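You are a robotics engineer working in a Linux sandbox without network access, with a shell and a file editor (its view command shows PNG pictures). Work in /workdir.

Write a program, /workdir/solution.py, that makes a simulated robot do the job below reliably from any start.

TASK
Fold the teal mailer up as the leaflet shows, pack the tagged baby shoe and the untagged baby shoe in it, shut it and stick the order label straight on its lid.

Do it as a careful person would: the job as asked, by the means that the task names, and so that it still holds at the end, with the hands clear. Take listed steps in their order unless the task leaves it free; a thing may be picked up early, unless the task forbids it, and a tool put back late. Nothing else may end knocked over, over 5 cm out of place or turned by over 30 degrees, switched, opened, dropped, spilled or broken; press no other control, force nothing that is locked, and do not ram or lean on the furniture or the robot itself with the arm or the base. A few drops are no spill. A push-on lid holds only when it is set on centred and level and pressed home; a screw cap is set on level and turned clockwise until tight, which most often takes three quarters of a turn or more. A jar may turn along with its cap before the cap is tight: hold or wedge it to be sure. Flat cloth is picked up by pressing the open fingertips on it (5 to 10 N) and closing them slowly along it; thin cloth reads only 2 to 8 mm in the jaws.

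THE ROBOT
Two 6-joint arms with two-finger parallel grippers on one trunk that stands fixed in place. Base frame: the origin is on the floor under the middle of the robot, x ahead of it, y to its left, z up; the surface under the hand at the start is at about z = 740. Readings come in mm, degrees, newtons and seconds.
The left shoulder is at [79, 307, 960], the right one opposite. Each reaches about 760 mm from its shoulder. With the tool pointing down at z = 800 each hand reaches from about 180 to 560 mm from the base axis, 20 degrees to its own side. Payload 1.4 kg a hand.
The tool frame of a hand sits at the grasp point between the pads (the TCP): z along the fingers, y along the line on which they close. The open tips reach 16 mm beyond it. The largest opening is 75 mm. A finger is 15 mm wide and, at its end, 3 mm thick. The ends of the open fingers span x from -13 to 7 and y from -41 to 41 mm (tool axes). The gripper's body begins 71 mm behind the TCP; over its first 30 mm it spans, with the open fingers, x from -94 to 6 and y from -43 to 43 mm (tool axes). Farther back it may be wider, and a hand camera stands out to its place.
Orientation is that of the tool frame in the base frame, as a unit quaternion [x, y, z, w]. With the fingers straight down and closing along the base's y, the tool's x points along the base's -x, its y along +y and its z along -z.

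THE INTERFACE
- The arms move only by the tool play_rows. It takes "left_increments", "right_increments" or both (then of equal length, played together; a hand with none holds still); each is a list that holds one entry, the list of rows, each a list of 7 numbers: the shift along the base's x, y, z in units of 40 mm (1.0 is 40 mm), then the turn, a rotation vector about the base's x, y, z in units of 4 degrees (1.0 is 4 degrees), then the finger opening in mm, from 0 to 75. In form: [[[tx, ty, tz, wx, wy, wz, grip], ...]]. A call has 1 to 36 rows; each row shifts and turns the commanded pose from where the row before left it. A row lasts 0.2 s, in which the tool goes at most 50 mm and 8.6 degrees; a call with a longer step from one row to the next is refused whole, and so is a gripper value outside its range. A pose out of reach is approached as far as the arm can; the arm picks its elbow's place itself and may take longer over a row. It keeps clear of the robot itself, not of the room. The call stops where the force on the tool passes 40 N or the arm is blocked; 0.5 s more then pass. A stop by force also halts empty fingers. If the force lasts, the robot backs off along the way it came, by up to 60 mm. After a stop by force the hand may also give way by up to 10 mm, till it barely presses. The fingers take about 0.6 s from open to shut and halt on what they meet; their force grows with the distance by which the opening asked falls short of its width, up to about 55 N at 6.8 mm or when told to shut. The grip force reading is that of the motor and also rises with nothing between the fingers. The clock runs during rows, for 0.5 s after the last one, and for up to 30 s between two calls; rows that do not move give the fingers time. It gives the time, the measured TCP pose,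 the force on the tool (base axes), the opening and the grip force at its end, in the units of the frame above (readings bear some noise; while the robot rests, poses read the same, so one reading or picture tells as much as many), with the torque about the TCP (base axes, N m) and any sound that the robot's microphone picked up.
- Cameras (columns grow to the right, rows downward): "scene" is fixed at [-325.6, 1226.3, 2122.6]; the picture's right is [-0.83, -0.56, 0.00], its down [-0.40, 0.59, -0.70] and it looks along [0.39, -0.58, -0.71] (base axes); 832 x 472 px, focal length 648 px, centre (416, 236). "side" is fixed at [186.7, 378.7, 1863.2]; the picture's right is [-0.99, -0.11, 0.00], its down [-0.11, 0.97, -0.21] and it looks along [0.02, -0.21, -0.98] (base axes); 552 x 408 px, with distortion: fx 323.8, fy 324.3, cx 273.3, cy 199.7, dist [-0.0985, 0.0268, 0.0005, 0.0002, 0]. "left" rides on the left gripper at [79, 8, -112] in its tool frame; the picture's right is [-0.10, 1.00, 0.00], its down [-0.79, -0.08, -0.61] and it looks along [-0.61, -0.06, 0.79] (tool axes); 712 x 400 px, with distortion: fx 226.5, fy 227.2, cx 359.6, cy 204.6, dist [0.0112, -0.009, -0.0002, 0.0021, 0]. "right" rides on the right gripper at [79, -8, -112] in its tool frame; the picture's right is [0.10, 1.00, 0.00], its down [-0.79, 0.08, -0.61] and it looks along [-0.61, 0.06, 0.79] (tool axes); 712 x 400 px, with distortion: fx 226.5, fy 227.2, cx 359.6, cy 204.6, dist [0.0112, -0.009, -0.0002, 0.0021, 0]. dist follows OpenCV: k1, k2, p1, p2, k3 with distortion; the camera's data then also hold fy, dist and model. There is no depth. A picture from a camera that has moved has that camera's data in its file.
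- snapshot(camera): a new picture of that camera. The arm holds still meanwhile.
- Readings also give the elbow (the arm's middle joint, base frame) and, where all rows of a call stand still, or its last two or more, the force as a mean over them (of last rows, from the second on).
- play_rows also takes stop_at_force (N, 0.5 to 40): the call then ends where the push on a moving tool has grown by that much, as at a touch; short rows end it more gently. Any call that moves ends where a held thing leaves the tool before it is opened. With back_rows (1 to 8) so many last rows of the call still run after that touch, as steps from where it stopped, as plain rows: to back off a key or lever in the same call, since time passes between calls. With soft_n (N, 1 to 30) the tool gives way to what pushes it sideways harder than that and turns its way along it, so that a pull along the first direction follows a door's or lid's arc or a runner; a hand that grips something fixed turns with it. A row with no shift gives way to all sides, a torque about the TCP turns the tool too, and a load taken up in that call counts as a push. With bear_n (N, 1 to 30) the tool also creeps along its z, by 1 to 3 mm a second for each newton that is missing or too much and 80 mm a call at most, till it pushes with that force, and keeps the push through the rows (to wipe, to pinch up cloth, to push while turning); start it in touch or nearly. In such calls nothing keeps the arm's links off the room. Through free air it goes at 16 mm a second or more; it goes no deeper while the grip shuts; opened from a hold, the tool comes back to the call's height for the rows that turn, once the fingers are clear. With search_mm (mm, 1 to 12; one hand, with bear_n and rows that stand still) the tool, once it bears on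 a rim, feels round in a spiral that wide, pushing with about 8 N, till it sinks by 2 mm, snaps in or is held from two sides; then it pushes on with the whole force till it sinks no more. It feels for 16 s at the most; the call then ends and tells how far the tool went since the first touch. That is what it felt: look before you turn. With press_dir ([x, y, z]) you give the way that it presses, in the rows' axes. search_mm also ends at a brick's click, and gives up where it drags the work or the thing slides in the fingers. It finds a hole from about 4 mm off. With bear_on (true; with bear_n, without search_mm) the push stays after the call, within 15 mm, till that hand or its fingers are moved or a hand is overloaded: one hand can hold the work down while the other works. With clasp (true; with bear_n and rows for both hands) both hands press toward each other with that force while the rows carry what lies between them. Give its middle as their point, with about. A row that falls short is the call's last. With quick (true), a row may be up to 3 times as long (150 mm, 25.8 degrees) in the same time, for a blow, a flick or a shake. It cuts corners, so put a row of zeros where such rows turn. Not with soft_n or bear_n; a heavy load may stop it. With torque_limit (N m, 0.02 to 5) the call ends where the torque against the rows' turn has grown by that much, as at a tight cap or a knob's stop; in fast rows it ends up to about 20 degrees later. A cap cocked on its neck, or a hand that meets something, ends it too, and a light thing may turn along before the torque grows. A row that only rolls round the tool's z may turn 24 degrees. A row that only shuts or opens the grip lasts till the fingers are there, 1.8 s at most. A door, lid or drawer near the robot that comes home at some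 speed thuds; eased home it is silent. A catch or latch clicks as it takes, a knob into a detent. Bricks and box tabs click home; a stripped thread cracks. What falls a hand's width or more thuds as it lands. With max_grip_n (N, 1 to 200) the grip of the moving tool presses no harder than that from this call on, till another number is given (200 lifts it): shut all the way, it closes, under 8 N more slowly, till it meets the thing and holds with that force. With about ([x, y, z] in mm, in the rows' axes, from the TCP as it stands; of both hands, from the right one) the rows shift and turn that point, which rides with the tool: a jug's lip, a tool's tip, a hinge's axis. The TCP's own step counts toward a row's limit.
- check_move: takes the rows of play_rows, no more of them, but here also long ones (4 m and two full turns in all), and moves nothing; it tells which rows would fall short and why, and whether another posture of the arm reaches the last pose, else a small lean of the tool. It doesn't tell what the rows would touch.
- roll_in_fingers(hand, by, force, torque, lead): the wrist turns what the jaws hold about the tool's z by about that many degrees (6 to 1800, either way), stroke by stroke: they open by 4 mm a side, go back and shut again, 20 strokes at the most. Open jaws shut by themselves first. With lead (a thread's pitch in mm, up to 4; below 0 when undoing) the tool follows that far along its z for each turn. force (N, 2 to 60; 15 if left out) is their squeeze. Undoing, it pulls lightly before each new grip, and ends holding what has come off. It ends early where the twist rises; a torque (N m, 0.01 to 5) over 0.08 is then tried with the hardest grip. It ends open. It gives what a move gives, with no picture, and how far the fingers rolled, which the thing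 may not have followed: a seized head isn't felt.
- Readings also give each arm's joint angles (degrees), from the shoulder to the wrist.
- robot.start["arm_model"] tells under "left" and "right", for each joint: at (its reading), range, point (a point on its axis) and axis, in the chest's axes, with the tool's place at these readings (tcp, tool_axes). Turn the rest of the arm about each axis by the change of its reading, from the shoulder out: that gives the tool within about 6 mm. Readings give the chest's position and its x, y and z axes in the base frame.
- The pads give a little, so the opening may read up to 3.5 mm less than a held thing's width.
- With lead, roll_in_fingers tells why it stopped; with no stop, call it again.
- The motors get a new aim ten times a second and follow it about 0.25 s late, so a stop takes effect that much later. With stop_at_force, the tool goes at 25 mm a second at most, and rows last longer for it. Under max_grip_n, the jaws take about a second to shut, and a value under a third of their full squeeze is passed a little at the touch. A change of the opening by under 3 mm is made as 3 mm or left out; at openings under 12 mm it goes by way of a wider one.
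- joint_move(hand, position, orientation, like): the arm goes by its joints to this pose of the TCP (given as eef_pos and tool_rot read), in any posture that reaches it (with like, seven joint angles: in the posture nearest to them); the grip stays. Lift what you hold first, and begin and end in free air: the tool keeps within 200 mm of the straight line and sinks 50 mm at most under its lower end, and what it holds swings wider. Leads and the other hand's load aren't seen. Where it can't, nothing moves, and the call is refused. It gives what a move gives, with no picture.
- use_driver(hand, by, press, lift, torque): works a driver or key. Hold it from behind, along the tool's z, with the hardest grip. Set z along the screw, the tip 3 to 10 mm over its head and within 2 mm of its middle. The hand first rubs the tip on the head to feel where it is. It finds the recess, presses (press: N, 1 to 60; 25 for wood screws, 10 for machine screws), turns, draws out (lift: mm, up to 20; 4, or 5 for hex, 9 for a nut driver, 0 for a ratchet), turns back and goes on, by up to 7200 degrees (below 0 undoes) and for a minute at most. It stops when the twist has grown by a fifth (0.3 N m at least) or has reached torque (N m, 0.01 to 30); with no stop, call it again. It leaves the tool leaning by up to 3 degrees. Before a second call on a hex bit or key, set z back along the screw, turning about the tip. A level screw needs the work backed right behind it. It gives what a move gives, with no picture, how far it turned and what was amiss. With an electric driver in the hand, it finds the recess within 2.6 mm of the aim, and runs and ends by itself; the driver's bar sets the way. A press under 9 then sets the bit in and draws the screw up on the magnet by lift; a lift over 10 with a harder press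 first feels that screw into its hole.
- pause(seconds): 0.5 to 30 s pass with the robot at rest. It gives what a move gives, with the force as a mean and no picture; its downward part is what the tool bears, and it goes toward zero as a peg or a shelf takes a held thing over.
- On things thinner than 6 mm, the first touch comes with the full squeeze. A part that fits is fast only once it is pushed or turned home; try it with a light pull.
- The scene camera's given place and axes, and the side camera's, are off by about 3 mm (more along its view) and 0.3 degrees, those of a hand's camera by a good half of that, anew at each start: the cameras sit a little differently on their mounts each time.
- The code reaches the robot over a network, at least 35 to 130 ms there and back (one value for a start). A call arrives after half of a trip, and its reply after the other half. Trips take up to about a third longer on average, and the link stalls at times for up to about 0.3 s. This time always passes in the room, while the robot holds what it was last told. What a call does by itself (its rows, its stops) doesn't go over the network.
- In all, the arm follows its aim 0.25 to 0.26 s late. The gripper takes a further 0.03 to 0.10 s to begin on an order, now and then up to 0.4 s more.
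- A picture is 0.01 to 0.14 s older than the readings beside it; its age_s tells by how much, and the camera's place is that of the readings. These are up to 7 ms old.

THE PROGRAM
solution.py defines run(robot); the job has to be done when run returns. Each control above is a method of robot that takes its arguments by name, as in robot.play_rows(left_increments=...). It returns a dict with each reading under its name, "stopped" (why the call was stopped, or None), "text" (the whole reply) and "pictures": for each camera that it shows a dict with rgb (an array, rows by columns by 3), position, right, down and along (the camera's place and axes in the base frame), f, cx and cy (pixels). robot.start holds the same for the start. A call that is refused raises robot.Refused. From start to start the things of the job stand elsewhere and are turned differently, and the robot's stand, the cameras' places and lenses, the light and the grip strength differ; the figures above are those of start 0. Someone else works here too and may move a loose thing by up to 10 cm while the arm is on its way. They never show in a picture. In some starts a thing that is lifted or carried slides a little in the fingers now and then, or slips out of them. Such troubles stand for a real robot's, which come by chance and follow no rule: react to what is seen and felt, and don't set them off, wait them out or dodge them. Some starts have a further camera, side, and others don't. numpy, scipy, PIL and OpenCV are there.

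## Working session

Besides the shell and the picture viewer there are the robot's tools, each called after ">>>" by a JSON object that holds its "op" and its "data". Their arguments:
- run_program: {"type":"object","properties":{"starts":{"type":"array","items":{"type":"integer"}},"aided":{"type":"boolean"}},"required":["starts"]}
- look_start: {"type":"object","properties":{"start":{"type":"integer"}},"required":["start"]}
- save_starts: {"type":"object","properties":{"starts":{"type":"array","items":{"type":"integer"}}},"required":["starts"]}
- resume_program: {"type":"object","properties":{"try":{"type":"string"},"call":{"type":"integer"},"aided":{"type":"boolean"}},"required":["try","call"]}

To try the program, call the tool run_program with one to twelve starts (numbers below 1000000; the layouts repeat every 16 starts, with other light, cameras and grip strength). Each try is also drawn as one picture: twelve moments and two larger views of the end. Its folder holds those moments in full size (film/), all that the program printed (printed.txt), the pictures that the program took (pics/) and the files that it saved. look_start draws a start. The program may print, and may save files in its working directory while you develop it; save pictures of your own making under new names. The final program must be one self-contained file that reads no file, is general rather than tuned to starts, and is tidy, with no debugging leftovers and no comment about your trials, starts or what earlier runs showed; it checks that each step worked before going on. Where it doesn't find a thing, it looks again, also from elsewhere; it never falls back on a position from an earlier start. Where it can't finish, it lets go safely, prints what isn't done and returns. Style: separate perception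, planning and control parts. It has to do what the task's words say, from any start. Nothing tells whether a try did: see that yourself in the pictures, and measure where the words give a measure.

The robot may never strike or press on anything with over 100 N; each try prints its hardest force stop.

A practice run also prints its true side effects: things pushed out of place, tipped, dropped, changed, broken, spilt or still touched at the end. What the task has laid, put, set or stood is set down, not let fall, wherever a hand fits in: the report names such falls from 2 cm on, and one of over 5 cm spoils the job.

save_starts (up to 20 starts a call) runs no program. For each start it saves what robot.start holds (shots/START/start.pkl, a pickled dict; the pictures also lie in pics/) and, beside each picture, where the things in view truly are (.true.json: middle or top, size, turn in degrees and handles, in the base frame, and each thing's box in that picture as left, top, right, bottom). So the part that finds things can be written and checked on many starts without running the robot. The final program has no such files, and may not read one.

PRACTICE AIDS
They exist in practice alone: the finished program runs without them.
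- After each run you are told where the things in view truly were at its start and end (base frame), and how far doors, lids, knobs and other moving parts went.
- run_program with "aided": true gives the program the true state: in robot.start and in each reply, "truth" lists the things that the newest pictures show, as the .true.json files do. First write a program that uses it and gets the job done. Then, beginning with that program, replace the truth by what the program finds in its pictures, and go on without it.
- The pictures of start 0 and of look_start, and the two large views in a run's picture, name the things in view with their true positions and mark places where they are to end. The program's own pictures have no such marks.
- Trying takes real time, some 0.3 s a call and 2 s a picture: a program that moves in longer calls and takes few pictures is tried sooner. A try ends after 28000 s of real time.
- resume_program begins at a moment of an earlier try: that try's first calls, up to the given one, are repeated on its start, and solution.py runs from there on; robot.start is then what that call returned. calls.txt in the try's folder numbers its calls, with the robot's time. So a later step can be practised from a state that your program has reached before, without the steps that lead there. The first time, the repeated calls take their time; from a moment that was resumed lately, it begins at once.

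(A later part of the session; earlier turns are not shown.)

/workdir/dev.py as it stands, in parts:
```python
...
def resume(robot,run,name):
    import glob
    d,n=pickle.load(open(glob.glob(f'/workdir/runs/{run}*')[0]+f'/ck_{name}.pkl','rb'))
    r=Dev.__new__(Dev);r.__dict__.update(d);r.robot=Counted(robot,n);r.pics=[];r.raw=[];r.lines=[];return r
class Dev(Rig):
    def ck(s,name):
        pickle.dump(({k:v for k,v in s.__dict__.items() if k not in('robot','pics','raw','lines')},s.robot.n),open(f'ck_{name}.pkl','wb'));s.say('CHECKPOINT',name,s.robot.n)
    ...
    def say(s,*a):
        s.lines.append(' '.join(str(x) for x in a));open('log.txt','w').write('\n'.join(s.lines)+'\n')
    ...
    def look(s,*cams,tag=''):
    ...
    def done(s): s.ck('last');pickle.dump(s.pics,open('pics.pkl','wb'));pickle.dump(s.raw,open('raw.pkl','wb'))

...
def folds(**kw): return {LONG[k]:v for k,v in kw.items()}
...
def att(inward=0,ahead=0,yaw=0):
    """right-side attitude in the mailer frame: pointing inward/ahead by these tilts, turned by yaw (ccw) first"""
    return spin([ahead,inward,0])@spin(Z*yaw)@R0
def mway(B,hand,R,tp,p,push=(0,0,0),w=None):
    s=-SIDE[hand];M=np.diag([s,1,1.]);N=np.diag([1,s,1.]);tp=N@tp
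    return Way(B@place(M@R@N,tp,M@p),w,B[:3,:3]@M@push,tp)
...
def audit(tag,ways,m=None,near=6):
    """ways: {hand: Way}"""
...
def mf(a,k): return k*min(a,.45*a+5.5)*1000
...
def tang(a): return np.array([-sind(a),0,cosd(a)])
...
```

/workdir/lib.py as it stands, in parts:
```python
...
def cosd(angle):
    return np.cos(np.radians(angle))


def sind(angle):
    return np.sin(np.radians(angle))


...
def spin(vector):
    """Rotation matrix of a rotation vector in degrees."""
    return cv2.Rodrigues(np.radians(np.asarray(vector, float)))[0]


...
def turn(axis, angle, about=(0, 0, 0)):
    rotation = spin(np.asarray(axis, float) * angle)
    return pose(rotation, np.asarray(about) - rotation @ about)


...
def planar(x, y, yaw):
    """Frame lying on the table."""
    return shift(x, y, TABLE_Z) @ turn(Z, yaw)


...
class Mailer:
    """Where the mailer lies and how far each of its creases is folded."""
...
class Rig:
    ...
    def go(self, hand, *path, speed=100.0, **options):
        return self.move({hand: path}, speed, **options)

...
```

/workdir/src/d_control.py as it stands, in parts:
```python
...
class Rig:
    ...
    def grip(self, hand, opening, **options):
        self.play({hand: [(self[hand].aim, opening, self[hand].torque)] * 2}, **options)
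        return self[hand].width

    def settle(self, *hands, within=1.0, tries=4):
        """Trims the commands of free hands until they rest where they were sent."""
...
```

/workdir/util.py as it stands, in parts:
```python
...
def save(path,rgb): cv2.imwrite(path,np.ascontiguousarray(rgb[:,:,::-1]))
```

```bash
cd /workdir && cat $(ls -d runs/* | tail -1)/log.txt
```

```text
lift -4 4.5 0.6 [ 196.3 -137.5   -0.7] [ 194.4 -125.4   -0.5] r 48.5 a 27.1 True
LOOK 0  [388.0, -9.0, 741.0] -166.0 tilt 0 {'Rw': 7.9, 'Lw': 94.2, 'F': 76.9}
LOOK 1  [388.0, -9.0, 741.0] -166.0 tilt 0 {'Rw': 7.9, 'Lw': 94.2}
[193.2 -85.5  45.2]
LOOK 2  [388.0, -9.0, 741.0] -166.0 tilt 0 {'Rw': 81.1, 'Lw': 94.2, 'F': 76.9}
[194.2 -39.2  28.9]
LOOK 3  [388.0, -9.0, 741.0] -166.0 tilt 0 {'Rw': 143.3, 'Lw': 94.2, 'F': 76.9}
[194.7 -33.2   5.7]
LOOK 4  [388.0, -9.0, 741.0] -166.0 tilt 0 {'Rw': 172.0, 'Lw': 94.2, 'F': 76.9}
LOOK 5  [388.0, -9.0, 741.0] -166.0 tilt 0 {'Rw': 92.0, 'Lw': 94.2, 'F': 76.9}
CHECKPOINT near 77
lift -4 6 0.6 [301.4 -11.6  -1.1] [292.2 -12.   -1.3] r 49.2 a 20.6 True
LOOK 7  [388.0, -7.0, 741.0] -166.0 tilt 0 {'T': 28.5, 'Rw': 91.7, 'Lw': 94.2}
LOOK 8  [388.0, -7.0, 741.0] -166.0 tilt 0 {'Rw': 91.7, 'T': 8.3, 'Lw': 94.2}
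[205.1 -23.1  26.5]
LOOK 9  [388.0, -7.0, 741.0] -166.0 tilt 0 {'Rw': 91.7, 'T': 8.3, 'Lw': 94.2, 'F': 76.8}
[199.5 -28.2   5.1]
LOOK 10  [388.0, -7.0, 741.0] -166.0 tilt 0 {'Rw': 91.7, 'T': 8.3, 'Lw': 94.2, 'F': 76.8}
LOOK 12  [388.0, -7.0, 741.0] -166.0 tilt 0 {'T': 8.3, 'Rw': 91.7, 'Lw': 94.2}
CHECKPOINT tuck 96
CHECKPOINT last 96
```

```bash
cd /workdir
cat >> dev.py <<'E'
def _flap(r,h,Rf,hinge,run,L,k,last,F=5,tx=4,press=0):
    """two-stage fold with a near-vertical finger; Rf(a) attitude"""
    hinge=np.array([*hinge,0.]);run=np.array([*run,0.]);R=Rf(0);s=np.sign(R[:,1]@-run);tp=np.array([tx,3*s,16])
    u=lambda a:run*cosd(a)+Z*sind(a);t=lambda a:Z*cosd(a)-run*sind(a)
    R1=r.lift(h,R,tp,hinge[:2],run[:2],L,k,36,mid=26,var=[(-4,F,.6)]*3,down=4.5)
    r.go(h,r.w(h,R,tp,hinge+L*u(36)+15*run+5*Z),r.w(h,R,tp,hinge+(L+10)*run+8*Z),r.w(h,R,tp,hinge+(L+8)*run+3*Z),speed=80);r.look(h)
    c=tp+[0,2*s,-7];q=.72*L
    r.go(h,*[r.w(h,Rf(a),c,hinge+L*u(a),mf(a,k)/L*t(a)-F*u(a)) for a,F in((10,0),(10,4),(25,4),(40,3),(55,2),(70,1),(85,0))],speed=40);r.say(r.now(h,tp));r.look(h)
    A=np.linspace(100,last,4)
    r.go(h,*[r.w(h,Rf(a),tp,hinge+q*u(a),mf(a,k)/q*t(a)) for a in A],r.w(h,Rf(last),tp,hinge+q*u(last),(mf(last,k)/q+press)*t(last)),speed=50);r.say(r.now(h,tp));r.look(h)
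    r.go(h,*[r.w(h,Rf(a),tp,hinge+q*u(a)) for q,a in((q,last-10),(q+4,120),(L+15,95))],speed=100);r.look(h,'scene')
Dev.flap=_flap
E
cat > solution.py <<'E'
import sys
sys.path.insert(0,'/workdir')
from dev import *
def run(robot):
    r=resume(robot,'044','near')
    try: exp(r)
    finally: r.done()
def exp(r):
    h,g='right','left';y=-10;tp=[3,3,16]
    r.go(g,r.w(g,att(45),[0,0,16],[-155,-10,1.7],[-3,0,-14]),speed=60)
    r.go(h,r.w(h,att(20,0,90),tp,[200,-90,90]),r.w(h,att(0),tp,[300,y,90]),speed=200)
    r.flap(h,lambda a:att(np.interp(a,[30,100],[0,25])),[241.8,y],[1,0],53,.003,160,F=6,press=1)
    r.ck('tuck')
    r.off(g,90);r.go(g,r.w(g,att(22),[0,0,16],[20,y,90]),speed=200);r.press(g,att(22),[20,y],20);r.ck('held3')
    tp=[0,3,16];R=att(25)
    r.go(h,r.w(h,R,tp,[285,y,70]),r.w(h,R,tp,[270,y,12]),speed=120)
    H=np.array([100,y,0]);u=lambda a:np.array([cosd(a),0,sind(a)])
    r.go(h,*[r.w(h,R,tp,H+143*u(a),t*tang(a)-F*u(a)) for a,t,F in((4,0,0),(4,0,4),(20,.5,4),(35,.7,4))],speed=50);r.say(r.now(h,tp));r.look(h)
    r.go(h,*[r.w(h,R,tp,H+143*u(a),t*tang(a)-F*u(a)) for a,t,F in((50,.8,4),(62,1,3))],speed=50);r.say(r.now(h,tp));r.look(h,'scene')
    r.go(h,r.w(h,R,tp,H+165*u(62)),r.w(h,R,tp,H+180*u(30)),speed=100);r.look(h,'scene');r.ck('raised')
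E
python3 dry.py
```

```text
dry: time 29 {}
```

>>> {"op": "resume_program", "data": {"try": "044_start3", "call": 77, "aided": true}}

```text
start 3: the program ran to its end; ended at 160 s after 32 calls; force stops 0; side effects: mailer is still touched; picture: runs/045_start3/film.png
truly, at the start (base frame, mm): teal mailer middle [431.0, -43.0, 741.0], turned -87.0 degrees; tagged baby shoe middle [430.0, 258.0, 761.0], turned 87.0 degrees; teal mailer inside top [435.0, -43.0, 742.0], turned -87.0 degrees; untagged baby shoe middle [610.0, 205.0, 761.0], turned -59.0 degrees; order label middle [542.0, -427.0, 815.0], turned -55.0 degrees; teal mailer right front ear middle [347.0, -159.0, 741.0], turned to -0.0 degrees (shut 90.0, open 0.0); teal mailer left front ear middle [335.0, 63.0, 741.0], turned to -0.0 degrees (shut 90.0, open 0.0); teal mailer right wall top middle [439.0, -189.0, 741.0], turned to 0.0 degrees (shut 90.0, open 0.0); teal mailer right outer wall middle [437.0, -158.0, 741.0], turned to 0.0 degrees (shut 90.0, open 0.0); teal mailer right inner wall middle [440.0, -220.0, 741.0], turned to 0.0 degrees (shut 90.0, open 0.0); teal mailer left wall top middle [423.0, 103.0, 741.0], turned to 0.0 degrees (shut 90.0, open 0.0); teal mailer left inner wall middle [421.0, 134.0, 741.0], turned to 0.0 degrees (shut 90.0, open 0.0); teal mailer left outer wall middle [425.0, 72.0, 741.0], turned to 0.0 degrees (shut 90.0, open 0.0); teal mailer front wall middle [340.0, -48.0, 741.0], turned to 0.0 degrees (shut 90.0, open 0.0); teal mailer right back ear middle [526.0, -149.0, 741.0], turned to 0.0 degrees (shut 90.0, open 0.0); teal mailer left back ear middle [514.0, 73.0, 741.0], turned to 0.0 degrees (shut 90.0, open 0.0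)
truly, at the end (base frame, mm): teal mailer middle [388.0, -6.0, 741.0], turned -166.0 degrees; tagged baby shoe middle [430.0, 258.0, 761.0], turned 87.0 degrees; teal mailer inside top [388.0, -10.0, 742.0], turned -166.0 degrees; untagged baby shoe middle [610.0, 205.0, 761.0], turned -59.0 degrees; order label middle [542.0, -427.0, 815.0], turned -55.0 degrees; teal mailer front wall middle [371.0, 60.0, 769.0], turned to 76.8 degrees (shut 90.0, open 0.0); teal mailer tuck flap middle [444.0, -241.0, 767.0], turned to 90.7 degrees (shut 90.0, open 0.0); teal mailer right outer wall middle [276.0, -33.0, 741.0], turned to 0.0 degrees (shut 90.0, open 0.0); teal mailer right front ear middle [263.0, 39.0, 767.0], turned to -10.9 degrees (shut 90.0, open 0.0); teal mailer back wall middle [409.0, -95.0, 741.0], turned to 0.0 degrees (shut 90.0, open 0.0); teal mailer left outer wall middle [499.0, 21.0, 741.0], turned to 0.1 degrees (shut 90.0, open 0.0); teal mailer lid middle [430.0, -182.0, 741.0], turned to -0.0 degrees (shut 90.0, open 0.0); teal mailer right lid wing middle [356.0, -203.0, 763.0], turned to 91.7 degrees (shut 90.0, open 0.0); teal mailer left front ear middle [478.0, 91.0, 767.0], turned to -10.9 degrees (shut 90.0, open 0.0); teal mailer right wall top middle [245.0, -41.0, 741.0], turned to -0.0 degrees (shut 90.0, open 0.0); teal mailer left lid wing middle [504.0, -167.0, 763.0], turned to 94.2 degrees (shut 90.0, open 0.0)
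truly, parts that move: teal mailer right front ear turns from 90 (shut) to 0 (open) degrees: -0 at the start, -10.9 to -0 on the way, -10.9 at the end; teal mailer left front ear turns from 90 (shut) to 0 (open) degrees: -0 at the start, -10.9 to -0 on the way, -10.9 at the end; teal mailer right wall top turns from 90 (shut) to 0 (open) degrees: 0 at the start, 0 to 0 on the way, -0 at the end; teal mailer right outer wall turns from 90 (shut) to 0 (open) degrees: 0 at the start, 0 to 0 on the way, 0 at the end; teal mailer right inner wall turns from 90 (shut) to 0 (open) degrees: 0 at the start, 0 to 0 on the way, -0 at the end; teal mailer left wall top turns from 90 (shut) to 0 (open) degrees: 0 at the start, 0 to 0 on the way, 0 at the end; teal mailer left inner wall turns from 90 (shut) to 0 (open) degrees: 0 at the start, 0 to 0 on the way, 0 at the end; teal mailer left outer wall turns from 90 (shut) to 0 (open) degrees: 0 at the start, 0 to 0.1 on the way, 0.1 at the end
```

```bash
cd /workdir && cat $(ls -d runs/* | tail -1)/log.txt
```

```text
lift -4 6 0.6 [301.7 -12.1  -1.5] [292.2 -11.8  -0.9] r 49.0 a 20.1 True
LOOK 0  [388.0, -6.0, 741.0] -166.0 tilt 0 {'T': 7.8, 'Rw': 91.7, 'Lw': 94.2}
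[247.1 -11.3  47. ]
LOOK 1  [388.0, -6.0, 741.0] -166.0 tilt 0 {'T': 81.3, 'Rw': 91.7, 'Lw': 94.2}
[200.1 -10.3   7.8]
LOOK 2  [388.0, -6.0, 741.0] -166.0 tilt 0 {'T': 172.0, 'Rw': 91.7, 'Lw': 94.2, 'F': 76.8}
LOOK 3  [388.0, -6.0, 741.0] -166.0 tilt 0 {'T': 90.9, 'Rw': 91.7, 'Lw': 94.2}
CHECKPOINT tuck 94
CHECKPOINT held3 100
[203.5 -11.9  79.4]
LOOK 5  [388.0, -6.0, 741.0] -166.0 tilt 0 {'F': 76.8, 'T': 90.8, 'Rw': 91.7, 'Rfe': -10.9, 'Lw': 94.2, 'Lfe': -10.9}
[157.2  -9.5 122.4]
LOOK 6  [388.0, -6.0, 741.0] -166.0 tilt 0 {'F': 76.8, 'Rfe': -10.9, 'T': 90.7, 'Lfe': -10.9, 'Rw': 91.7, 'Lw': 94.2}
LOOK 8  [388.0, -6.0, 741.0] -166.0 tilt 0 {'F': 76.8, 'T': 90.7, 'Rfe': -10.9, 'Rw': 91.7, 'Lfe': -10.9, 'Lw': 94.2}
CHECKPOINT raised 109
CHECKPOINT last 109
```

```bash
cd /workdir && ls runs/045_start3/film; python3 - <<'E'
from PIL import Image
import glob
fs=sorted(glob.glob('runs/045_start3/film/*'))[6:]
ims=[Image.open(f).crop((300,120,600,360)).resize((450,360),Image.LANCZOS) for f in fs]
W=Image.new('RGB',(1350,720))
for i,m in enumerate(ims): W.paste(m,(450*(i%3),360*(i//3)))
W.save('tmp/o.png')
E
tail -10 runs/045_start3/calls.txt | tr '\n' ';'
```

```text
00_92s.png
01_98s.png
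02_104s.png
03_116s.png
04_116s.png
05_123s.png
06_130s.png
07_138s.png
08_140s.png
09_157s.png
10_160s.png
11_160s.png
100 149.9 s play_rows;101 151.7 s play_rows;102 155.1 s play_rows;103 155.2 s snapshot;104 157.3 s play_rows;105 157.3 s snapshot;106 157.4 s snapshot;107 159.4 s play_rows;108 159.5 s snapshot;109 159.6 s snapshot;
```

View /workdir/tmp/o.png

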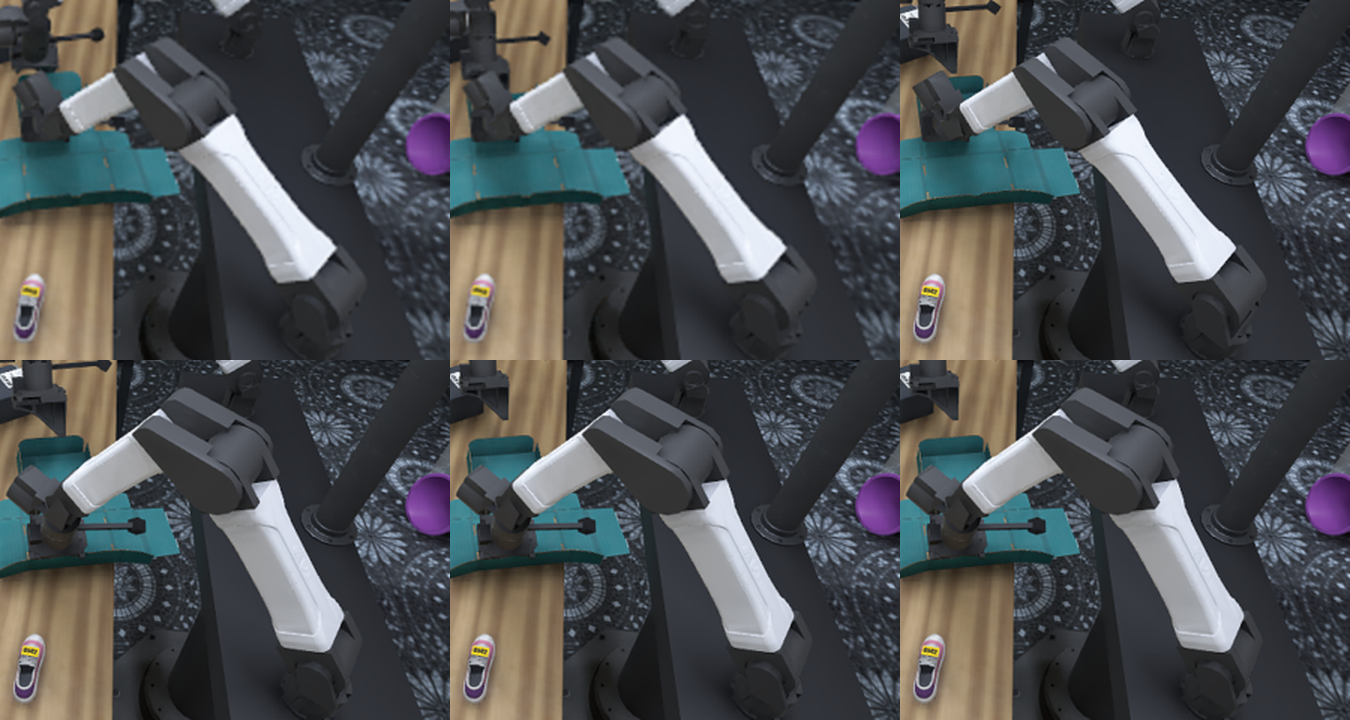

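```bash
cd /workdir
cat >> dev.py <<'E'
def link(a,b,c,d=36):
    u=lambda t:np.array([cosd(t),0,sind(t)])
    return np.array([62,0,.85])+58.1*u(a)+121.7*u(a+b)+d*u(a+b+c)
def link_force(a,b,c,rest=91):
    x=np.array([a,b,c],float);J=np.array([(link(*(x+e*.01))-link(*x))/np.radians(.01) for e in np.eye(3)])
    M=np.array([mf(a,.003)+15,-mf(-b,.003)+12,3*(c-rest)])
    f=np.linalg.lstsq(np.c_[J[:,0],J[:,2],np.ones(3)],M,rcond=None)[0]
    return np.array([f[0],0,f[1]])
E
cat > solution.py <<'E'
import sys
sys.path.insert(0,'/workdir')
from dev import *
def run(robot):
    r=resume(robot,'045','held3')
    try: exp(r)
    finally: r.done()
def exp(r):
    h,g='right','left';y=-10;tp=[0,0,0]
    def W(a,b,c,f=1,w=0): return r.w(h,att(90-a-b-c),tp,link(a,b,c)+y*Y,f*link_force(a,b,c) if f else (0,0,0),w=w)
    r.go(h,r.w(h,att(0),tp,[241.8,y,90],w=30),speed=150);r.settle(h)
    r.go(h,W(0,0,91,0,30),speed=80);r.grip(h,0);r.say(r[h].width);r.look(h)
    r.go(h,W(2,-1,70,0),W(7,-8,50,0),speed=60);r.say(r.now(h,tp));r.look(h)
    r.go(h,W(20,-27,52),W(45,-55,60),speed=50);r.say(r.now(h,tp),link(45,-55,60),link_force(45,-55,60));r.look(h)
    if r.ang.get('B',99)<20: return
    r.go(h,W(65,-68,60),W(85,-75,58),W(110,-75,52),speed=60);r.say(r.now(h,tp),link(110,-75,52),link_force(110,-75,52));r.look(h,'scene')
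    r.go(h,W(130,-75,45),W(145,-75,38),W(155,-75,32),speed=50);r.say(r.now(h,tp),link(155,-75,32),link_force(155,-75,32));r.look(h,'scene')
    r.go(h,W(130,-60,45,.3),W(100,-48,65,0),W(76,-40,85,0),speed=80);r.grip(h,30);r.go(h,r.w(h,att(-31),tp,link(76,-40,85,90)+y*Y));r.look(h,'scene');r.ck('B')
E
python3 dry.py; python3 -c "
from dev import *
for x in((20,-27,52),(45,-55,60),(85,-75,58),(110,-75,52),(155,-75,32)): print(link(*x),link_force(*x))"
```

```text
dry: time 8 {}
[262.8   0.   31.3] [-2.4  0.   0.9]
[246.1   0.   48.4] [-3.4  0.   0.7]
[200.4   0.  113.2] [-4.4  0.  -0.8]
[143.7   0.  161.2] [-4.2  0.  -2.8]
[ 17.    0.  178.6] [-1.6  0.  -5.8]Traceback (most recent call last):
  File "/workdir/dry.py", line 46, in <module>
    try: runpy.run_path('/workdir/solution.py')['run'](F)
         ~~~~~~~~~~~~~~~~~~~~~~~~~~~~~~~~~~~~~~~~~~~~~^^^
  File "/workdir/solution.py", line 6, in run
    try: exp(r)
         ~~~^^^
  File "/workdir/solution.py", line 17, in exp
    r.go(h,W(130,-75,45),W(145,-75,38),W(155,-75,32),speed=50);r.say(r.now(h,tp),link(155,-75,32),link_force(155,-75,32));r.look(h,'scene')
    ~~~~^^^^^^^^^^^^^^^^^^^^^^^^^^^^^^^^^^^^^^^^^^^^^^^^^^^^^^
  File "/workdir/lib.py", line 642, in go
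    return self.move({hand: path}, speed, **options)
           ~~~~~~~~~^^^^^^^^^^^^^^^^^^^^^^^^^^^^^^^^
  File "/workdir/lib.py", line 636, in move
    raise Failed(f"the {hand} hand cannot reach where it is needed")
lib.Failed: the right hand cannot reach where it is needed
```

```bash
cd /workdir && python3 - <<'E'
s=open('solution.py').read()
s=s.replace("att(90-a-b-c),","att(90-a-b-c)@P,").replace("att(0),tp","att(0)@P,tp").replace("att(-31),tp,link(76,-40,85,90)","att(0)@P,tp,link(76,-45,65,85)").replace("tp=[0,0,0]","tp=[0,0,0];P=spin(Y*-25)")
s=s.replace("W(130,-75,45),W(145,-75,38),W(155,-75,32)","W(130,-80,42),W(145,-84,35),W(155,-85,30)").replace("155,-75,32","155,-85,30").replace("W(130,-60,45,.3),W(100,-48,65,0),W(76,-40,85,0)","W(130,-70,38,.3),W(100,-55,50,0),W(76,-45,65,0)")
open('solution.py','w').write(s)
E
python3 dry.py
```

```text
dry: time 14 {}
```

>>> {"op": "resume_program", "data": {"try": "045_start3", "call": 100, "aided": true}}

```text
start 3: the program ran to its end; ended at 161 s after 11 calls; force stops 0; side effects: mailer is still touched; mailer flap is still touched; picture: runs/046_start3/film.png
truly, at the start (base frame, mm): teal mailer middle [431.0, -43.0, 741.0], turned -87.0 degrees; tagged baby shoe middle [430.0, 258.0, 761.0], turned 87.0 degrees; teal mailer inside top [435.0, -43.0, 742.0], turned -87.0 degrees; untagged baby shoe middle [610.0, 205.0, 761.0], turned -59.0 degrees; order label middle [542.0, -427.0, 815.0], turned -55.0 degrees; teal mailer right front ear middle [347.0, -159.0, 741.0], turned to -0.0 degrees (shut 90.0, open 0.0); teal mailer left front ear middle [335.0, 63.0, 741.0], turned to -0.0 degrees (shut 90.0, open 0.0); teal mailer right wall top middle [439.0, -189.0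, 741.0], turned to 0.0 degrees (shut 90.0, open 0.0); teal mailer right outer wall middle [437.0, -158.0, 741.0], turned to 0.0 degrees (shut 90.0, open 0.0); teal mailer right inner wall middle [440.0, -220.0, 741.0], turned to 0.0 degrees (shut 90.0, open 0.0); teal mailer left wall top middle [423.0, 103.0, 741.0], turned to 0.0 degrees (shut 90.0, open 0.0); teal mailer left inner wall middle [421.0, 134.0, 741.0], turned to 0.0 degrees (shut 90.0, open 0.0); teal mailer left outer wall middle [425.0, 72.0, 741.0], turned to 0.0 degrees (shut 90.0, open 0.0); teal mailer front wall middle [340.0, -48.0, 741.0], turned to 0.0 degrees (shut 90.0, open 0.0); teal mailer right back ear middle [526.0, -149.0, 741.0], turned to 0.0 degrees (shut 90.0, open 0.0); teal mailer left back ear middle [514.0, 73.0, 741.0], turned to 0.0 degrees (shut 90.0, open 0.0)
truly, at the end (base frame, mm): teal mailer middle [388.0, -6.0, 741.0], turned -166.0 degrees; tagged baby shoe middle [430.0, 258.0, 761.0], turned 87.0 degrees; teal mailer inside top [389.0, -10.0, 742.0], turned -166.0 degrees; untagged baby shoe middle [610.0, 205.0, 761.0], turned -59.0 degrees; order label middle [542.0, -427.0, 815.0], turned -55.0 degrees; teal mailer tuck flap middle [449.0, -255.0, 775.0], turned to 49.0 degrees (shut 90.0, open 0.0); teal mailer front wall middle [371.0, 60.0, 769.0], turned to 76.8 degrees (shut 90.0, open 0.0); teal mailer lid middle [431.0, -182.0, 749.0], turned to 2.4 degrees (shut 90.0, open 0.0); teal mailer right lid wing middle [356.0, -201.0, 771.0], turned to 91.7 degrees (shut 90.0, open 0.0); teal mailer right outer wall middle [276.0, -34.0, 741.0], turned to -0.0 degrees (shut 90.0, open 0.0); teal mailer right front ear middle [263.0, 39.0, 767.0], turned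 to -10.9 degrees (shut 90.0, open 0.0); teal mailer back wall middle [409.0, -95.0, 742.0], turned to 2.4 degrees (shut 90.0, open 0.0); teal mailer left lid wing middle [504.0, -164.0, 770.0], turned to 94.2 degrees (shut 90.0, open 0.0); teal mailer left outer wall middle [499.0, 21.0, 741.0], turned to 0.1 degrees (shut 90.0, open 0.0); teal mailer left front ear middle [478.0, 91.0, 767.0], turned to -10.9 degrees (shut 90.0, open 0.0); teal mailer right wall top middle [246.0, -41.0, 741.0], turned to -0.0 degrees (shut 90.0, open 0.0)
truly, parts that move: teal mailer right front ear turns from 90 (shut) to 0 (open) degrees: -0 at the start, -10.9 to -0 on the way, -10.9 at the end; teal mailer left front ear turns from 90 (shut) to 0 (open) degrees: -0 at the start, -10.9 to -0 on the way, -10.9 at the end; teal mailer right wall top turns from 90 (shut) to 0 (open) degrees: 0 at the start, 0 to 0 on the way, -0 at the end; teal mailer right outer wall turns from 90 (shut) to 0 (open) degrees: 0 at the start, 0 to 0 on the way, -0 at the end; teal mailer right inner wall turns from 90 (shut) to 0 (open) degrees: 0 at the start, 0 to 0 on the way, 0 at the end; teal mailer left wall top turns from 90 (shut) to 0 (open) degrees: 0 at the start, 0 to 0 on the way, 0 at the end; teal mailer left inner wall turns from 90 (shut) to 0 (open) degrees: 0 at the start, 0 to 0 on the way, 0 at the end; teal mailer left outer wall turns from 90 (shut) to 0 (open) degrees: 0 at the start, 0 to 0.1 on the way, 0.1 at the end
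```

```bash
cd /workdir && cat $(ls -d runs/* | tail -1)/log.txt
```

```text
1.1
LOOK 0  [388.0, -6.0, 741.0] -166.0 tilt 0 {'T': 90.6, 'F': 76.8, 'Rw': 91.7, 'Lw': 94.2, 'Rfe': -10.9, 'Lfe': -10.9}
[263.9 -12.8  28.8]
LOOK 1  [388.0, -6.0, 741.0] -166.0 tilt 0 {'T': 48.9, 'F': 76.8, 'Rw': 91.7, 'Rfe': -10.9, 'B': 0.7, 'Lw': 94.2, 'Lfe': -10.9}
[259.8 -11.7  40.9] [246.1   0.   48.4] [-3.4  0.   0.7]
LOOK 2  [388.0, -6.0, 741.0] -166.0 tilt 0 {'T': 49.0, 'F': 76.8, 'lid': 2.4, 'Rw': 91.7, 'Rfe': -10.9, 'B': 2.4, 'Lw': 94.2, 'Lfe': -10.9}
CHECKPOINT last 111
```

```bash
cd /workdir && cp solution.py tmp/s046.py && cat > solution.py <<'E'
import sys
sys.path.insert(0,'/workdir')
from dev import *
def run(robot):
    r=resume(robot,'046','last')
    try: exp(r)
    finally: r.done()
def exp(r):
    h,g='right','left';y=-10;tp=[0,0,0];P=spin(Y*-25)
    def W(a,b,c,f=(0,0,0),w=0,d=36): return r.w(h,att(90-a-b-c)@P,tp,link(a,b,c,d)+y*Y,f,w=w)
    r.go(h,W(0,0,50),speed=50);r.look(h)
    r.go(h,W(0,0,50,w=75),W(0,0,75,w=75),speed=50);r.look(h)
    r.go(h,W(0,0,75,w=0),W(0,0,75,w=0),W(0,0,35),speed=50);r.look(h);r.say(r.now(h,tp),link(0,0,35))
    r.go(h,W(0,0,35,(-3,0,0)),speed=30);r.look(h)
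    r.go(h,W(0,0,35,(-6,0,0)),speed=30);r.look(h)
    r.go(h,W(0,0,35,(-9,0,0)),speed=30);r.look(h);r.say(r.now(h,tp))
    r.go(h,W(0,0,35),W(0,0,50,w=75),W(0,0,75,w=75),speed=50);r.look(h)
E
python3 dry.py
```

```text
dry: time 9 {}
```

>>> {"op": "resume_program", "data": {"try": "046_start3", "call": 111, "aided": true}}

```text
start 3: the program ran to its end; ended at 176 s after 14 calls; force stops 0; side effects: mailer is still touched; picture: runs/047_start3/film.png
truly, at the start (base frame, mm): teal mailer middle [431.0, -43.0, 741.0], turned -87.0 degrees; tagged baby shoe middle [430.0, 258.0, 761.0], turned 87.0 degrees; teal mailer inside top [435.0, -43.0, 742.0], turned -87.0 degrees; untagged baby shoe middle [610.0, 205.0, 761.0], turned -59.0 degrees; order label middle [542.0, -427.0, 815.0], turned -55.0 degrees; teal mailer right front ear middle [347.0, -159.0, 741.0], turned to -0.0 degrees (shut 90.0, open 0.0); teal mailer left front ear middle [335.0, 63.0, 741.0], turned to -0.0 degrees (shut 90.0, open 0.0); teal mailer right wall top middle [439.0, -189.0, 741.0], turned to 0.0 degrees (shut 90.0, open 0.0); teal mailer right outer wall middle [437.0, -158.0, 741.0], turned to 0.0 degrees (shut 90.0, open 0.0); teal mailer right inner wall middle [440.0, -220.0, 741.0], turned to 0.0 degrees (shut 90.0, open 0.0); teal mailer left wall top middle [423.0, 103.0, 741.0], turned to 0.0 degrees (shut 90.0, open 0.0); teal mailer left inner wall middle [421.0, 134.0, 741.0], turned to 0.0 degrees (shut 90.0, open 0.0); teal mailer left outer wall middle [425.0, 72.0, 741.0], turned to 0.0 degrees (shut 90.0, open 0.0); teal mailer front wall middle [340.0, -48.0, 741.0], turned to 0.0 degrees (shut 90.0, open 0.0); teal mailer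 right back ear middle [526.0, -149.0, 741.0], turned to 0.0 degrees (shut 90.0, open 0.0); teal mailer left back ear middle [514.0, 73.0, 741.0], turned to 0.0 degrees (shut 90.0, open 0.0)
truly, at the end (base frame, mm): teal mailer middle [388.0, -6.0, 741.0], turned -166.0 degrees; tagged baby shoe middle [430.0, 258.0, 761.0], turned 87.0 degrees; teal mailer inside top [389.0, -10.0, 742.0], turned -166.0 degrees; untagged baby shoe middle [610.0, 205.0, 761.0], turned -59.0 degrees; order label middle [542.0, -427.0, 815.0], turned -55.0 degrees; teal mailer tuck flap middle [450.0, -252.0, 764.0], turned to 62.1 degrees (shut 90.0, open 0.0); teal mailer front wall middle [371.0, 60.0, 769.0], turned to 76.8 degrees (shut 90.0, open 0.0); teal mailer lid middle [432.0, -182.0, 741.0], turned to -0.1 degrees (shut 90.0, open 0.0); teal mailer right lid wing middle [358.0, -203.0, 763.0], turned to 91.7 degrees (shut 90.0, open 0.0); teal mailer right outer wall middle [277.0, -34.0, 741.0], turned to 0.0 degrees (shut 90.0, open 0.0); teal mailer right front ear middle [263.0, 38.0, 767.0], turned to -10.9 degrees (shut 90.0, open 0.0); teal mailer left lid wing middle [506.0, -166.0, 763.0], turned to 94.2 degrees (shut 90.0, open 0.0); teal mailer back wall middle [410.0, -95.0, 741.0], turned to 0.1 degrees (shut 90.0, open 0.0); teal mailer left outer wall middle [500.0, 22.0, 741.0], turned to 0.1 degrees (shut 90.0, open 0.0); teal mailer left front ear middle [477.0, 92.0, 767.0], turned to -10.9 degrees (shut 90.0, open 0.0); teal mailer right wall top middle [246.0, -42.0, 741.0], turned to -0.0 degrees (shut 90.0, open 0.0)
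truly, parts that move: teal mailer right front ear turns from 90 (shut) to 0 (open) degrees: -0 at the start, -10.9 to -0 on the way, -10.9 at the end; teal mailer left front ear turns from 90 (shut) to 0 (open) degrees: -0 at the start, -10.9 to -0 on the way, -10.9 at the end; teal mailer right wall top turns from 90 (shut) to 0 (open) degrees: 0 at the start, 0 to 0 on the way, -0 at the end; teal mailer right outer wall turns from 90 (shut) to 0 (open) degrees: 0 at the start, 0 to 0 on the way, 0 at the end; teal mailer right inner wall turns from 90 (shut) to 0 (open) degrees: 0 at the start, 0 to 0 on the way, 0 at the end; teal mailer left wall top turns from 90 (shut) to 0 (open) degrees: 0 at the start, 0 to 0 on the way, 0 at the end; teal mailer left inner wall turns from 90 (shut) to 0 (open) degrees: 0 at the start, 0 to 0 on the way, 0 at the end; teal mailer left outer wall turns from 90 (shut) to 0 (open) degrees: 0 at the start, 0 to 0.1 on the way, 0.1 at the end
```

```bash
cd /workdir && cat $(ls -d runs/* | tail -1)/log.txt
```

```text
LOOK 0  [388.0, -6.0, 741.0] -166.0 tilt 0 {'T': 50.4, 'F': 76.8, 'Rw': 91.7, 'Rfe': -10.9, 'Lw': 94.2, 'Lfe': -10.9}
LOOK 1  [388.0, -6.0, 741.0] -166.0 tilt 0 {'T': 70.7, 'F': 76.8, 'Rw': 91.7, 'Rfe': -10.9, 'Lw': 94.2, 'Lfe': -10.9}
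LOOK 2  [388.0, -6.0, 741.0] -166.0 tilt 0 {'T': 35.5, 'F': 76.8, 'Rw': 91.7, 'Rfe': -10.9, 'Lw': 94.2, 'Lfe': -10.9}
[269.8 -12.1  19.7] [271.3   0.   21.5]
LOOK 3  [388.0, -6.0, 741.0] -166.0 tilt 0 {'T': 35.1, 'F': 76.8, 'Rw': 91.7, 'Rfe': -10.9, 'Lw': 94.2, 'Lfe': -10.9}
LOOK 4  [388.0, -6.0, 741.0] -166.0 tilt 0 {'T': 35.1, 'F': 76.8, 'Rw': 91.7, 'Rfe': -10.9, 'Lw': 94.2, 'Lfe': -10.9}
LOOK 5  [388.0, -6.0, 741.0] -166.0 tilt 0 {'T': 35.1, 'F': 76.8, 'Rw': 91.7, 'Rfe': -10.9, 'Lw': 94.2, 'Lfe': -10.9}
[268.2 -13.3  20. ]
LOOK 6  [388.0, -6.0, 741.0] -166.0 tilt 0 {'T': 62.1, 'F': 76.8, 'Rw': 91.7, 'Rfe': -10.9, 'Lw': 94.2, 'Lfe': -10.9}
CHECKPOINT last 125
```

```bash
cd /workdir
cat > solution.py <<'E'
import sys
sys.path.insert(0,'/workdir')
from dev import *
def run(robot):
    r=resume(robot,'045','held3')
    try: exp(r)
    finally: r.done()
def wlink(a,b,s=85,d=33):
    u=lambda t:np.array([cosd(t),0,sind(t)])
    return np.array([62,0,.85])+58.1*u(a)+s*u(a+b)+d*u(a+b+90)
def exp(r):
    h,g='right','left';y=-77;tp=[0,0,0];T0=30
    def W(a,b,f=1,w=0,up=0):
        F=(mf(a,.003)+mf(-b,.003)+20)/58.1*f
        return r.w(h,att(T0-a-b,0,90),tp,wlink(a,b)+y*Y+up*Z,F*tang(a),w=w)
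    r.go(h,W(0,0,0,30,70),speed=150);r.settle(h)
    r.go(h,W(0,0,0,30),speed=80);r.grip(h,0);r.say(r[h].width);r.look(h)
    for path in (((8,-8),(20,-20)),((35,-35),(50,-48)),((70,-62),(90,-75),(110,-88)),((130,-100),(150,-112))):
        r.go(h,*[W(a,b) for a,b in path],speed=50);r.say(r.now(h,tp),wlink(*path[-1]));r.look(h,'scene')
        if r.ang.get('B',99)<10: return
    r.go(h,W(130,-100,.5),W(100,-80,0),W(76,-62,0),speed=80);r.grip(h,30);r.go(h,W(76,-62,0,30,60));r.look(h,'scene');r.ck('B')
E
python3 dry.py
```

```text
dry: time 12 {'L19 hh': -19, 'L21 hh': 4}
```

```bash
cd /workdir && sed -i 's/,((130,-100),(150,-112))):/):/; s/W(130,-100,.5),W(100,-80,0),W(76,-62,0)/W(80,-60,.3),W(52,-44,0)/; s/W(76,-62,0,30,60)/W(52,-44,0,30,60)/' solution.py && python3 dry.py
```

```text
dry: time 11 {}
```

>>> {"op": "resume_program", "data": {"try": "045_start3", "call": 100, "aided": true}}

```text
start 3: the program ran to its end; ended at 170 s after 22 calls; force stops 0; side effects: mailer is still touched; picture: runs/048_start3/film.png
truly, at the start (base frame, mm): teal mailer middle [431.0, -43.0, 741.0], turned -87.0 degrees; tagged baby shoe middle [430.0, 258.0, 761.0], turned 87.0 degrees; teal mailer inside top [435.0, -43.0, 742.0], turned -87.0 degrees; untagged baby shoe middle [610.0, 205.0, 761.0], turned -59.0 degrees; order label middle [542.0, -427.0, 815.0], turned -55.0 degrees; teal mailer right front ear middle [347.0, -159.0, 741.0], turned to -0.0 degrees (shut 90.0, open 0.0); teal mailer left front ear middle [335.0, 63.0, 741.0], turned to -0.0 degrees (shut 90.0, open 0.0); teal mailer right wall top middle [439.0, -189.0, 741.0], turned to 0.0 degrees (shut 90.0, open 0.0); teal mailer right outer wall middle [437.0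, -158.0, 741.0], turned to 0.0 degrees (shut 90.0, open 0.0); teal mailer right inner wall middle [440.0, -220.0, 741.0], turned to 0.0 degrees (shut 90.0, open 0.0); teal mailer left wall top middle [423.0, 103.0, 741.0], turned to 0.0 degrees (shut 90.0, open 0.0); teal mailer left inner wall middle [421.0, 134.0, 741.0], turned to 0.0 degrees (shut 90.0, open 0.0); teal mailer left outer wall middle [425.0, 72.0, 741.0], turned to 0.0 degrees (shut 90.0, open 0.0); teal mailer front wall middle [340.0, -48.0, 741.0], turned to 0.0 degrees (shut 90.0, open 0.0); teal mailer right back ear middle [526.0, -149.0, 741.0], turned to 0.0 degrees (shut 90.0, open 0.0); teal mailer left back ear middle [514.0, 73.0, 741.0], turned to 0.0 degrees (shut 90.0, open 0.0)
truly, at the end (base frame, mm): teal mailer middle [388.0, -6.0, 741.0], turned -166.0 degrees; tagged baby shoe middle [430.0, 258.0, 761.0], turned 87.0 degrees; teal mailer inside top [389.0, -10.0, 742.0], turned -166.0 degrees; untagged baby shoe middle [610.0, 205.0, 761.0], turned -59.0 degrees; order label middle [542.0, -427.0, 815.0], turned -55.0 degrees; teal mailer front wall middle [372.0, 60.0, 769.0], turned to 76.8 degrees (shut 90.0, open 0.0); teal mailer right lid wing middle [351.0, -184.0, 808.0], turned to 89.5 degrees (shut 90.0, open 0.0); teal mailer right outer wall middle [276.0, -33.0, 741.0], turned to 0.0 degrees (shut 90.0, open 0.0); teal mailer back wall middle [407.0, -86.0, 762.0], turned to 46.1 degrees (shut 90.0, open 0.0); teal mailer right front ear middle [263.0, 39.0, 767.0], turned to -10.9 degrees (shut 90.0, open 0.0); teal mailer tuck flap middle [440.0, -222.0, 816.0], turned to 90.7 degrees (shut 90.0, open 0.0); teal mailer left outer wall middle [499.0, 21.0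, 741.0], turned to 0.1 degrees (shut 90.0, open 0.0); teal mailer lid middle [426.0, -165.0, 786.0], turned to -42.8 degrees (shut 90.0, open 0.0); teal mailer left front ear middle [478.0, 91.0, 767.0], turned to -10.9 degrees (shut 90.0, open 0.0); teal mailer right wall top middle [245.0, -41.0, 741.0], turned to -0.0 degrees (shut 90.0, open 0.0); teal mailer right back ear middle [299.0, -111.0, 761.0], turned to 0.2 degrees (shut 90.0, open 0.0)
truly, parts that move: teal mailer right front ear turns from 90 (shut) to 0 (open) degrees: -0 at the start, -10.9 to -0 on the way, -10.9 at the end; teal mailer left front ear turns from 90 (shut) to 0 (open) degrees: -0 at the start, -10.9 to -0 on the way, -10.9 at the end; teal mailer right wall top turns from 90 (shut) to 0 (open) degrees: 0 at the start, 0 to 0 on the way, -0 at the end; teal mailer right outer wall turns from 90 (shut) to 0 (open) degrees: 0 at the start, 0 to 0 on the way, 0 at the end; teal mailer right inner wall turns from 90 (shut) to 0 (open) degrees: 0 at the start, 0 to 0 on the way, 0 at the end; teal mailer left wall top turns from 90 (shut) to 0 (open) degrees: 0 at the start, 0 to 0 on the way, 0 at the end; teal mailer left inner wall turns from 90 (shut) to 0 (open) degrees: 0 at the start, 0 to 0 on the way, 0 at the end; teal mailer left outer wall turns from 90 (shut) to 0 (open) degrees: 0 at the start, 0 to 0.1 on the way, 0.1 at the end
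```

```bash
cd /workdir && cat $(ls -d runs/* | tail -1)/log.txt
```

```text
1.1
LOOK 0  [388.0, -6.0, 741.0] -166.0 tilt 0 {'Rw': 89.7, 'F': 76.8, 'T': 90.7, 'Rfe': -10.9, 'Lfe': -10.9}
[202.4 -77.9  49.2] [201.6   0.   53.7]
LOOK 1  [388.0, -6.0, 741.0] -166.0 tilt 0 {'Rw': 89.5, 'F': 76.8, 'T': 90.7, 'lid': -14.0, 'Rfe': -10.9, 'B': 14.7, 'Lfe': -10.9}
[189.1 -77.   76.5] [183.1   0.   81.3]
LOOK 3  [388.0, -6.0, 741.0] -166.0 tilt 0 {'Rw': 89.8, 'F': 76.8, 'T': 90.7, 'lid': -35.5, 'B': 39.4, 'Rfe': -10.9, 'Lfe': -10.9}
[101.8 -76.5 114.7] [108.6   0.  117.9]
LOOK 5  [388.0, -6.0, 741.0] -166.0 tilt 0 {'Rw': 89.8, 'F': 76.8, 'B': 116.7, 'T': 90.7, 'lid': -95.7, 'Rfe': -10.9, 'Lfe': -10.9}
LOOK 7  [388.0, -6.0, 741.0] -166.0 tilt 0 {'F': 76.8, 'Rw': 89.5, 'B': 46.1, 'Rfe': -10.9, 'T': 90.7, 'lid': -42.8, 'Lfe': -10.9}
CHECKPOINT B 122
CHECKPOINT last 122
```

```bash
cd /workdir
cp solution.py tmp/s048.py; cat > tmp/a.py <<'E'
import sys;sys.path.insert(0,'/workdir')
from dev import *
def wlink(a,b,s=85,d=33):
    u=lambda t:np.array([cosd(t),0,sind(t)])
    return np.array([62,0,.85])+58.1*u(a)+s*u(a+b)+d*u(a+b+90)
for B in(planar(388,-6,-166),planar(390,120,180)):
  W=B@turn(Z,90)
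  for T0,la in((30,38),(38,38),(38,55)):
    for hx,hy,ht,hyaw in((20,50,22,0),(20,-10,22,0),(20,50,25,90),(10,60,30,60),(10,110,30,0)):
        w=mway(W,'right',att(T0-la,0,90),np.zeros(3),wlink(158,la-158,95)-77*Y);g=mway(W,'left',att(ht,0,hyaw),np.array([0,0,16.]),np.array([hx,hy,1.7]),np.array([0,0,-14.]))
        audit(f'{T0} {la} {hx,hy,ht,hyaw}',{'right':w,'left':g},Mailer(B,folds(F=77,B=158,lid=la-158,T=90,Lw=92,Rw=92)),near=3)
E
python3 tmp/a.py | sed 's/ tab [0-9]* xmin [0-9]*//g' | cut -c1-200
```

```text
30 38 (20, 50, 22, 0) | r q[ 48  31  99  55  97 -56] mg 33/33 Rw:-2#33 | l q[26 50 90 26 73 43] mg 62/60 base:-0#0 | hh 25
30 38 (20, -10, 22, 0) | r q[ 48  31  99  55  97 -56] mg 33/33 Rw:-2#33 | l q[ 32  42 105  16  75  48] mg 70/68 base:-0#0 | hh -15
30 38 (20, 50, 25, 90) | r q[ 48  31  99  55  97 -56] mg 33/33 Rw:-2#33 | l q[ 33  45  95  21  73 -40] mg 67/63 base:-1#0 | hh -27
30 38 (10, 60, 30, 60) | r q[ 48  31  99  55  97 -56] mg 33/33 Rw:-2#33 | l q[ 29  48  91  19  69 -13] mg 67/65 base:-1#0 Lw:-5#36 | hh 4
30 38 (10, 110, 30, 0) | r q[ 48  31  99  55  97 -56] mg 33/33 Rw:-2#33 | l q[21 58 76 27 66 39] mg 54/55 Lo:-1#0 | hh 63
38 38 (20, 50, 22, 0) | r q[ 45  26 103  51  90 -59] mg 37/37 Rw:-2#33 | l q[26 50 90 26 73 43] mg 62/60 base:-0#0 | hh 40
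38 38 (20, -10, 22, 0) | r q[ 45  26 103  51  90 -59] mg 37/37 Rw:-2#33 | l q[ 32  42 105  16  75  48] mg 70/68 base:-0#0 | hh 10
38 38 (20, 50, 25, 90) | r q[ 45  26 103  51  90 -59] mg 37/37 Rw:-2#33 | l q[ 33  45  95  21  73 -40] mg 67/63 base:-1#0 | hh -10
38 38 (10, 60, 30, 60) | r q[ 45  26 103  51  90 -59] mg 37/37 Rw:-2#33 | l q[ 29  48  91  19  69 -13] mg 67/65 base:-1#0 Lw:-5#36 | hh 20
38 38 (10, 110, 30, 0) | r q[ 45  26 103  51  90 -59] mg 37/37 Rw:-2#33 | l q[21 58 76 27 66 39] mg 54/55 Lo:-1#0 | hh 76
38 55 (20, 50, 22, 0) | r q[ 54  39  86  67 103 -49] mg 21/21 Rw:-2#33 | l q[26 50 90 26 73 43] mg 62/60 base:-0#0 | hh 5
38 55 (20, -10, 22, 0) | r q[ 54  39  86  67 103 -49] mg 21/21 Rw:-2#33 | l q[ 32  42 105  16  75  48] mg 70/68 base:-0#0 | hh -43
38 55 (20, 50, 25, 90) | r q[ 54  39  86  67 103 -49] mg 21/21 Rw:-2#33 | l q[ 33  45  95  21  73 -40] mg 67/63 base:-1#0 Lw:-10#54 | hh -25
38 55 (10, 60, 30, 60) | r q[ 54  39  86  67 103 -49] mg 21/21 Rw:-2#33 | l q[ 29  48  91  19  69 -13] mg 67/65 base:-1#0 Lw:-9#45 | hh -4
38 55 (10, 110, 30, 0) | r q[ 54  39  86  67 103 -49] mg 21/21 Rw:-2#33 | l q[21 58 76 27 66 39] mg 54/55 Lo:-1#0 | hh 48
30 38 (20, 50, 22, 0) | r q[ 59  61  45  81  94 -31] mg 7/7 Rw:-2#33 | l q[12 50 89 36 69 13] mg 52/54 base:-0#0 | hh 22
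30 38 (20, -10, 22, 0) | r q[ 59  61  45  81  94 -31] mg 7/7 Rw:-2#33 | l q[ 14  40 109  26  69  15] mg 62/64 base:-0#0 | hh -15
30 38 (20, 50, 25, 90) | r q[ 59  61  45  81  94 -31] mg 7/7 Rw:-2#33 | l q[ 18  41 102  29  66 -70] mg 48/48 base:-1#0 | hh -8
30 38 (10, 60, 30, 60) | r q[ 59  61  45  81  94 -31] mg 7/7 Rw:-2#33 | l q[ 15  47  93  31  61 -43] mg 57/56 base:-1#0 Lw:-5#36 | hh 14
30 38 (10, 110, 30, 0) | r q[ 59  61  45  81  94 -31] mg 7/7 Rw:-2#33 | l q[ 9 63 66 46 60 11] mg 42/44 Lo:-1#0 | hh 27
38 38 (20, 50, 22, 0) | r q[ 58  51  62  67  90 -32] mg 21/21 Rw:-2#33 | l q[12 50 89 36 69 13] mg 52/54 base:-0#0 | hh 24
38 38 (20, -10, 22, 0) | r q[ 58  51  62  67  90 -32] mg 21/21 Rw:-2#33 | l q[ 14  40 109  26  69  15] mg 62/64 base:-0#0 | hh -6
38 38 (20, 50, 25, 90) | r q[ 58  51  62  67  90 -32] mg 21/21 Rw:-2#33 | l q[ 18  41 102  29  66 -70] mg 48/48 base:-1#0 | hh -12
38 38 (10, 60, 30, 60) | r q[ 58  51  62  67  90 -32] mg 21/21 Rw:-2#33 | l q[ 15  47  93  31  61 -43] mg 57/56 base:-1#0 Lw:-5#36 | hh 10
38 38 (10, 110, 30, 0) | r q[ 58  51  62  67  90 -32] mg 21/21 Rw:-2#33 | l q[ 9 63 66 46 60 11] mg 42/44 Lo:-1#0 | hh 37
38 55 (20, 50, 22, 0) | r q[ 62  78  14 104  98 -27] mg -16/-16 Rw:2#36 | l q[12 50 89 36 69 13] mg 52/54 base:-0#0 | hh 13
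38 55 (20, -10, 22, 0) | r q[ 62  78  14 104  98 -27] mg -16/-16 Rw:2#36 | l q[ 14  40 109  26  69  15] mg 62/64 base:-0#0 | hh -3
38 55 (20, 50, 25, 90) | r q[ 62  78  14 104  98 -27] mg -16/-16 Rw:2#36 | l q[ 18  41 102  29  66 -70] mg 48/48 base:-1#0 Lw:-10#54 | hh -13
38 55 (10, 60, 30, 60) | r q[ 62  78  14 104  98 -27] mg -16/-16 Rw:2#36 | l q[ 15  47  93  31  61 -43] mg 57/56 base:-1#0 Lw:-9#45 | hh 2
38 55 (10, 110, 30, 0) | r q[ 62  78  14 104  98 -27] mg -16/-16 Rw:2#36 | l q[ 9 63 66 46 60 11] mg 42/44 Lo:-1#0 | hh -3
```

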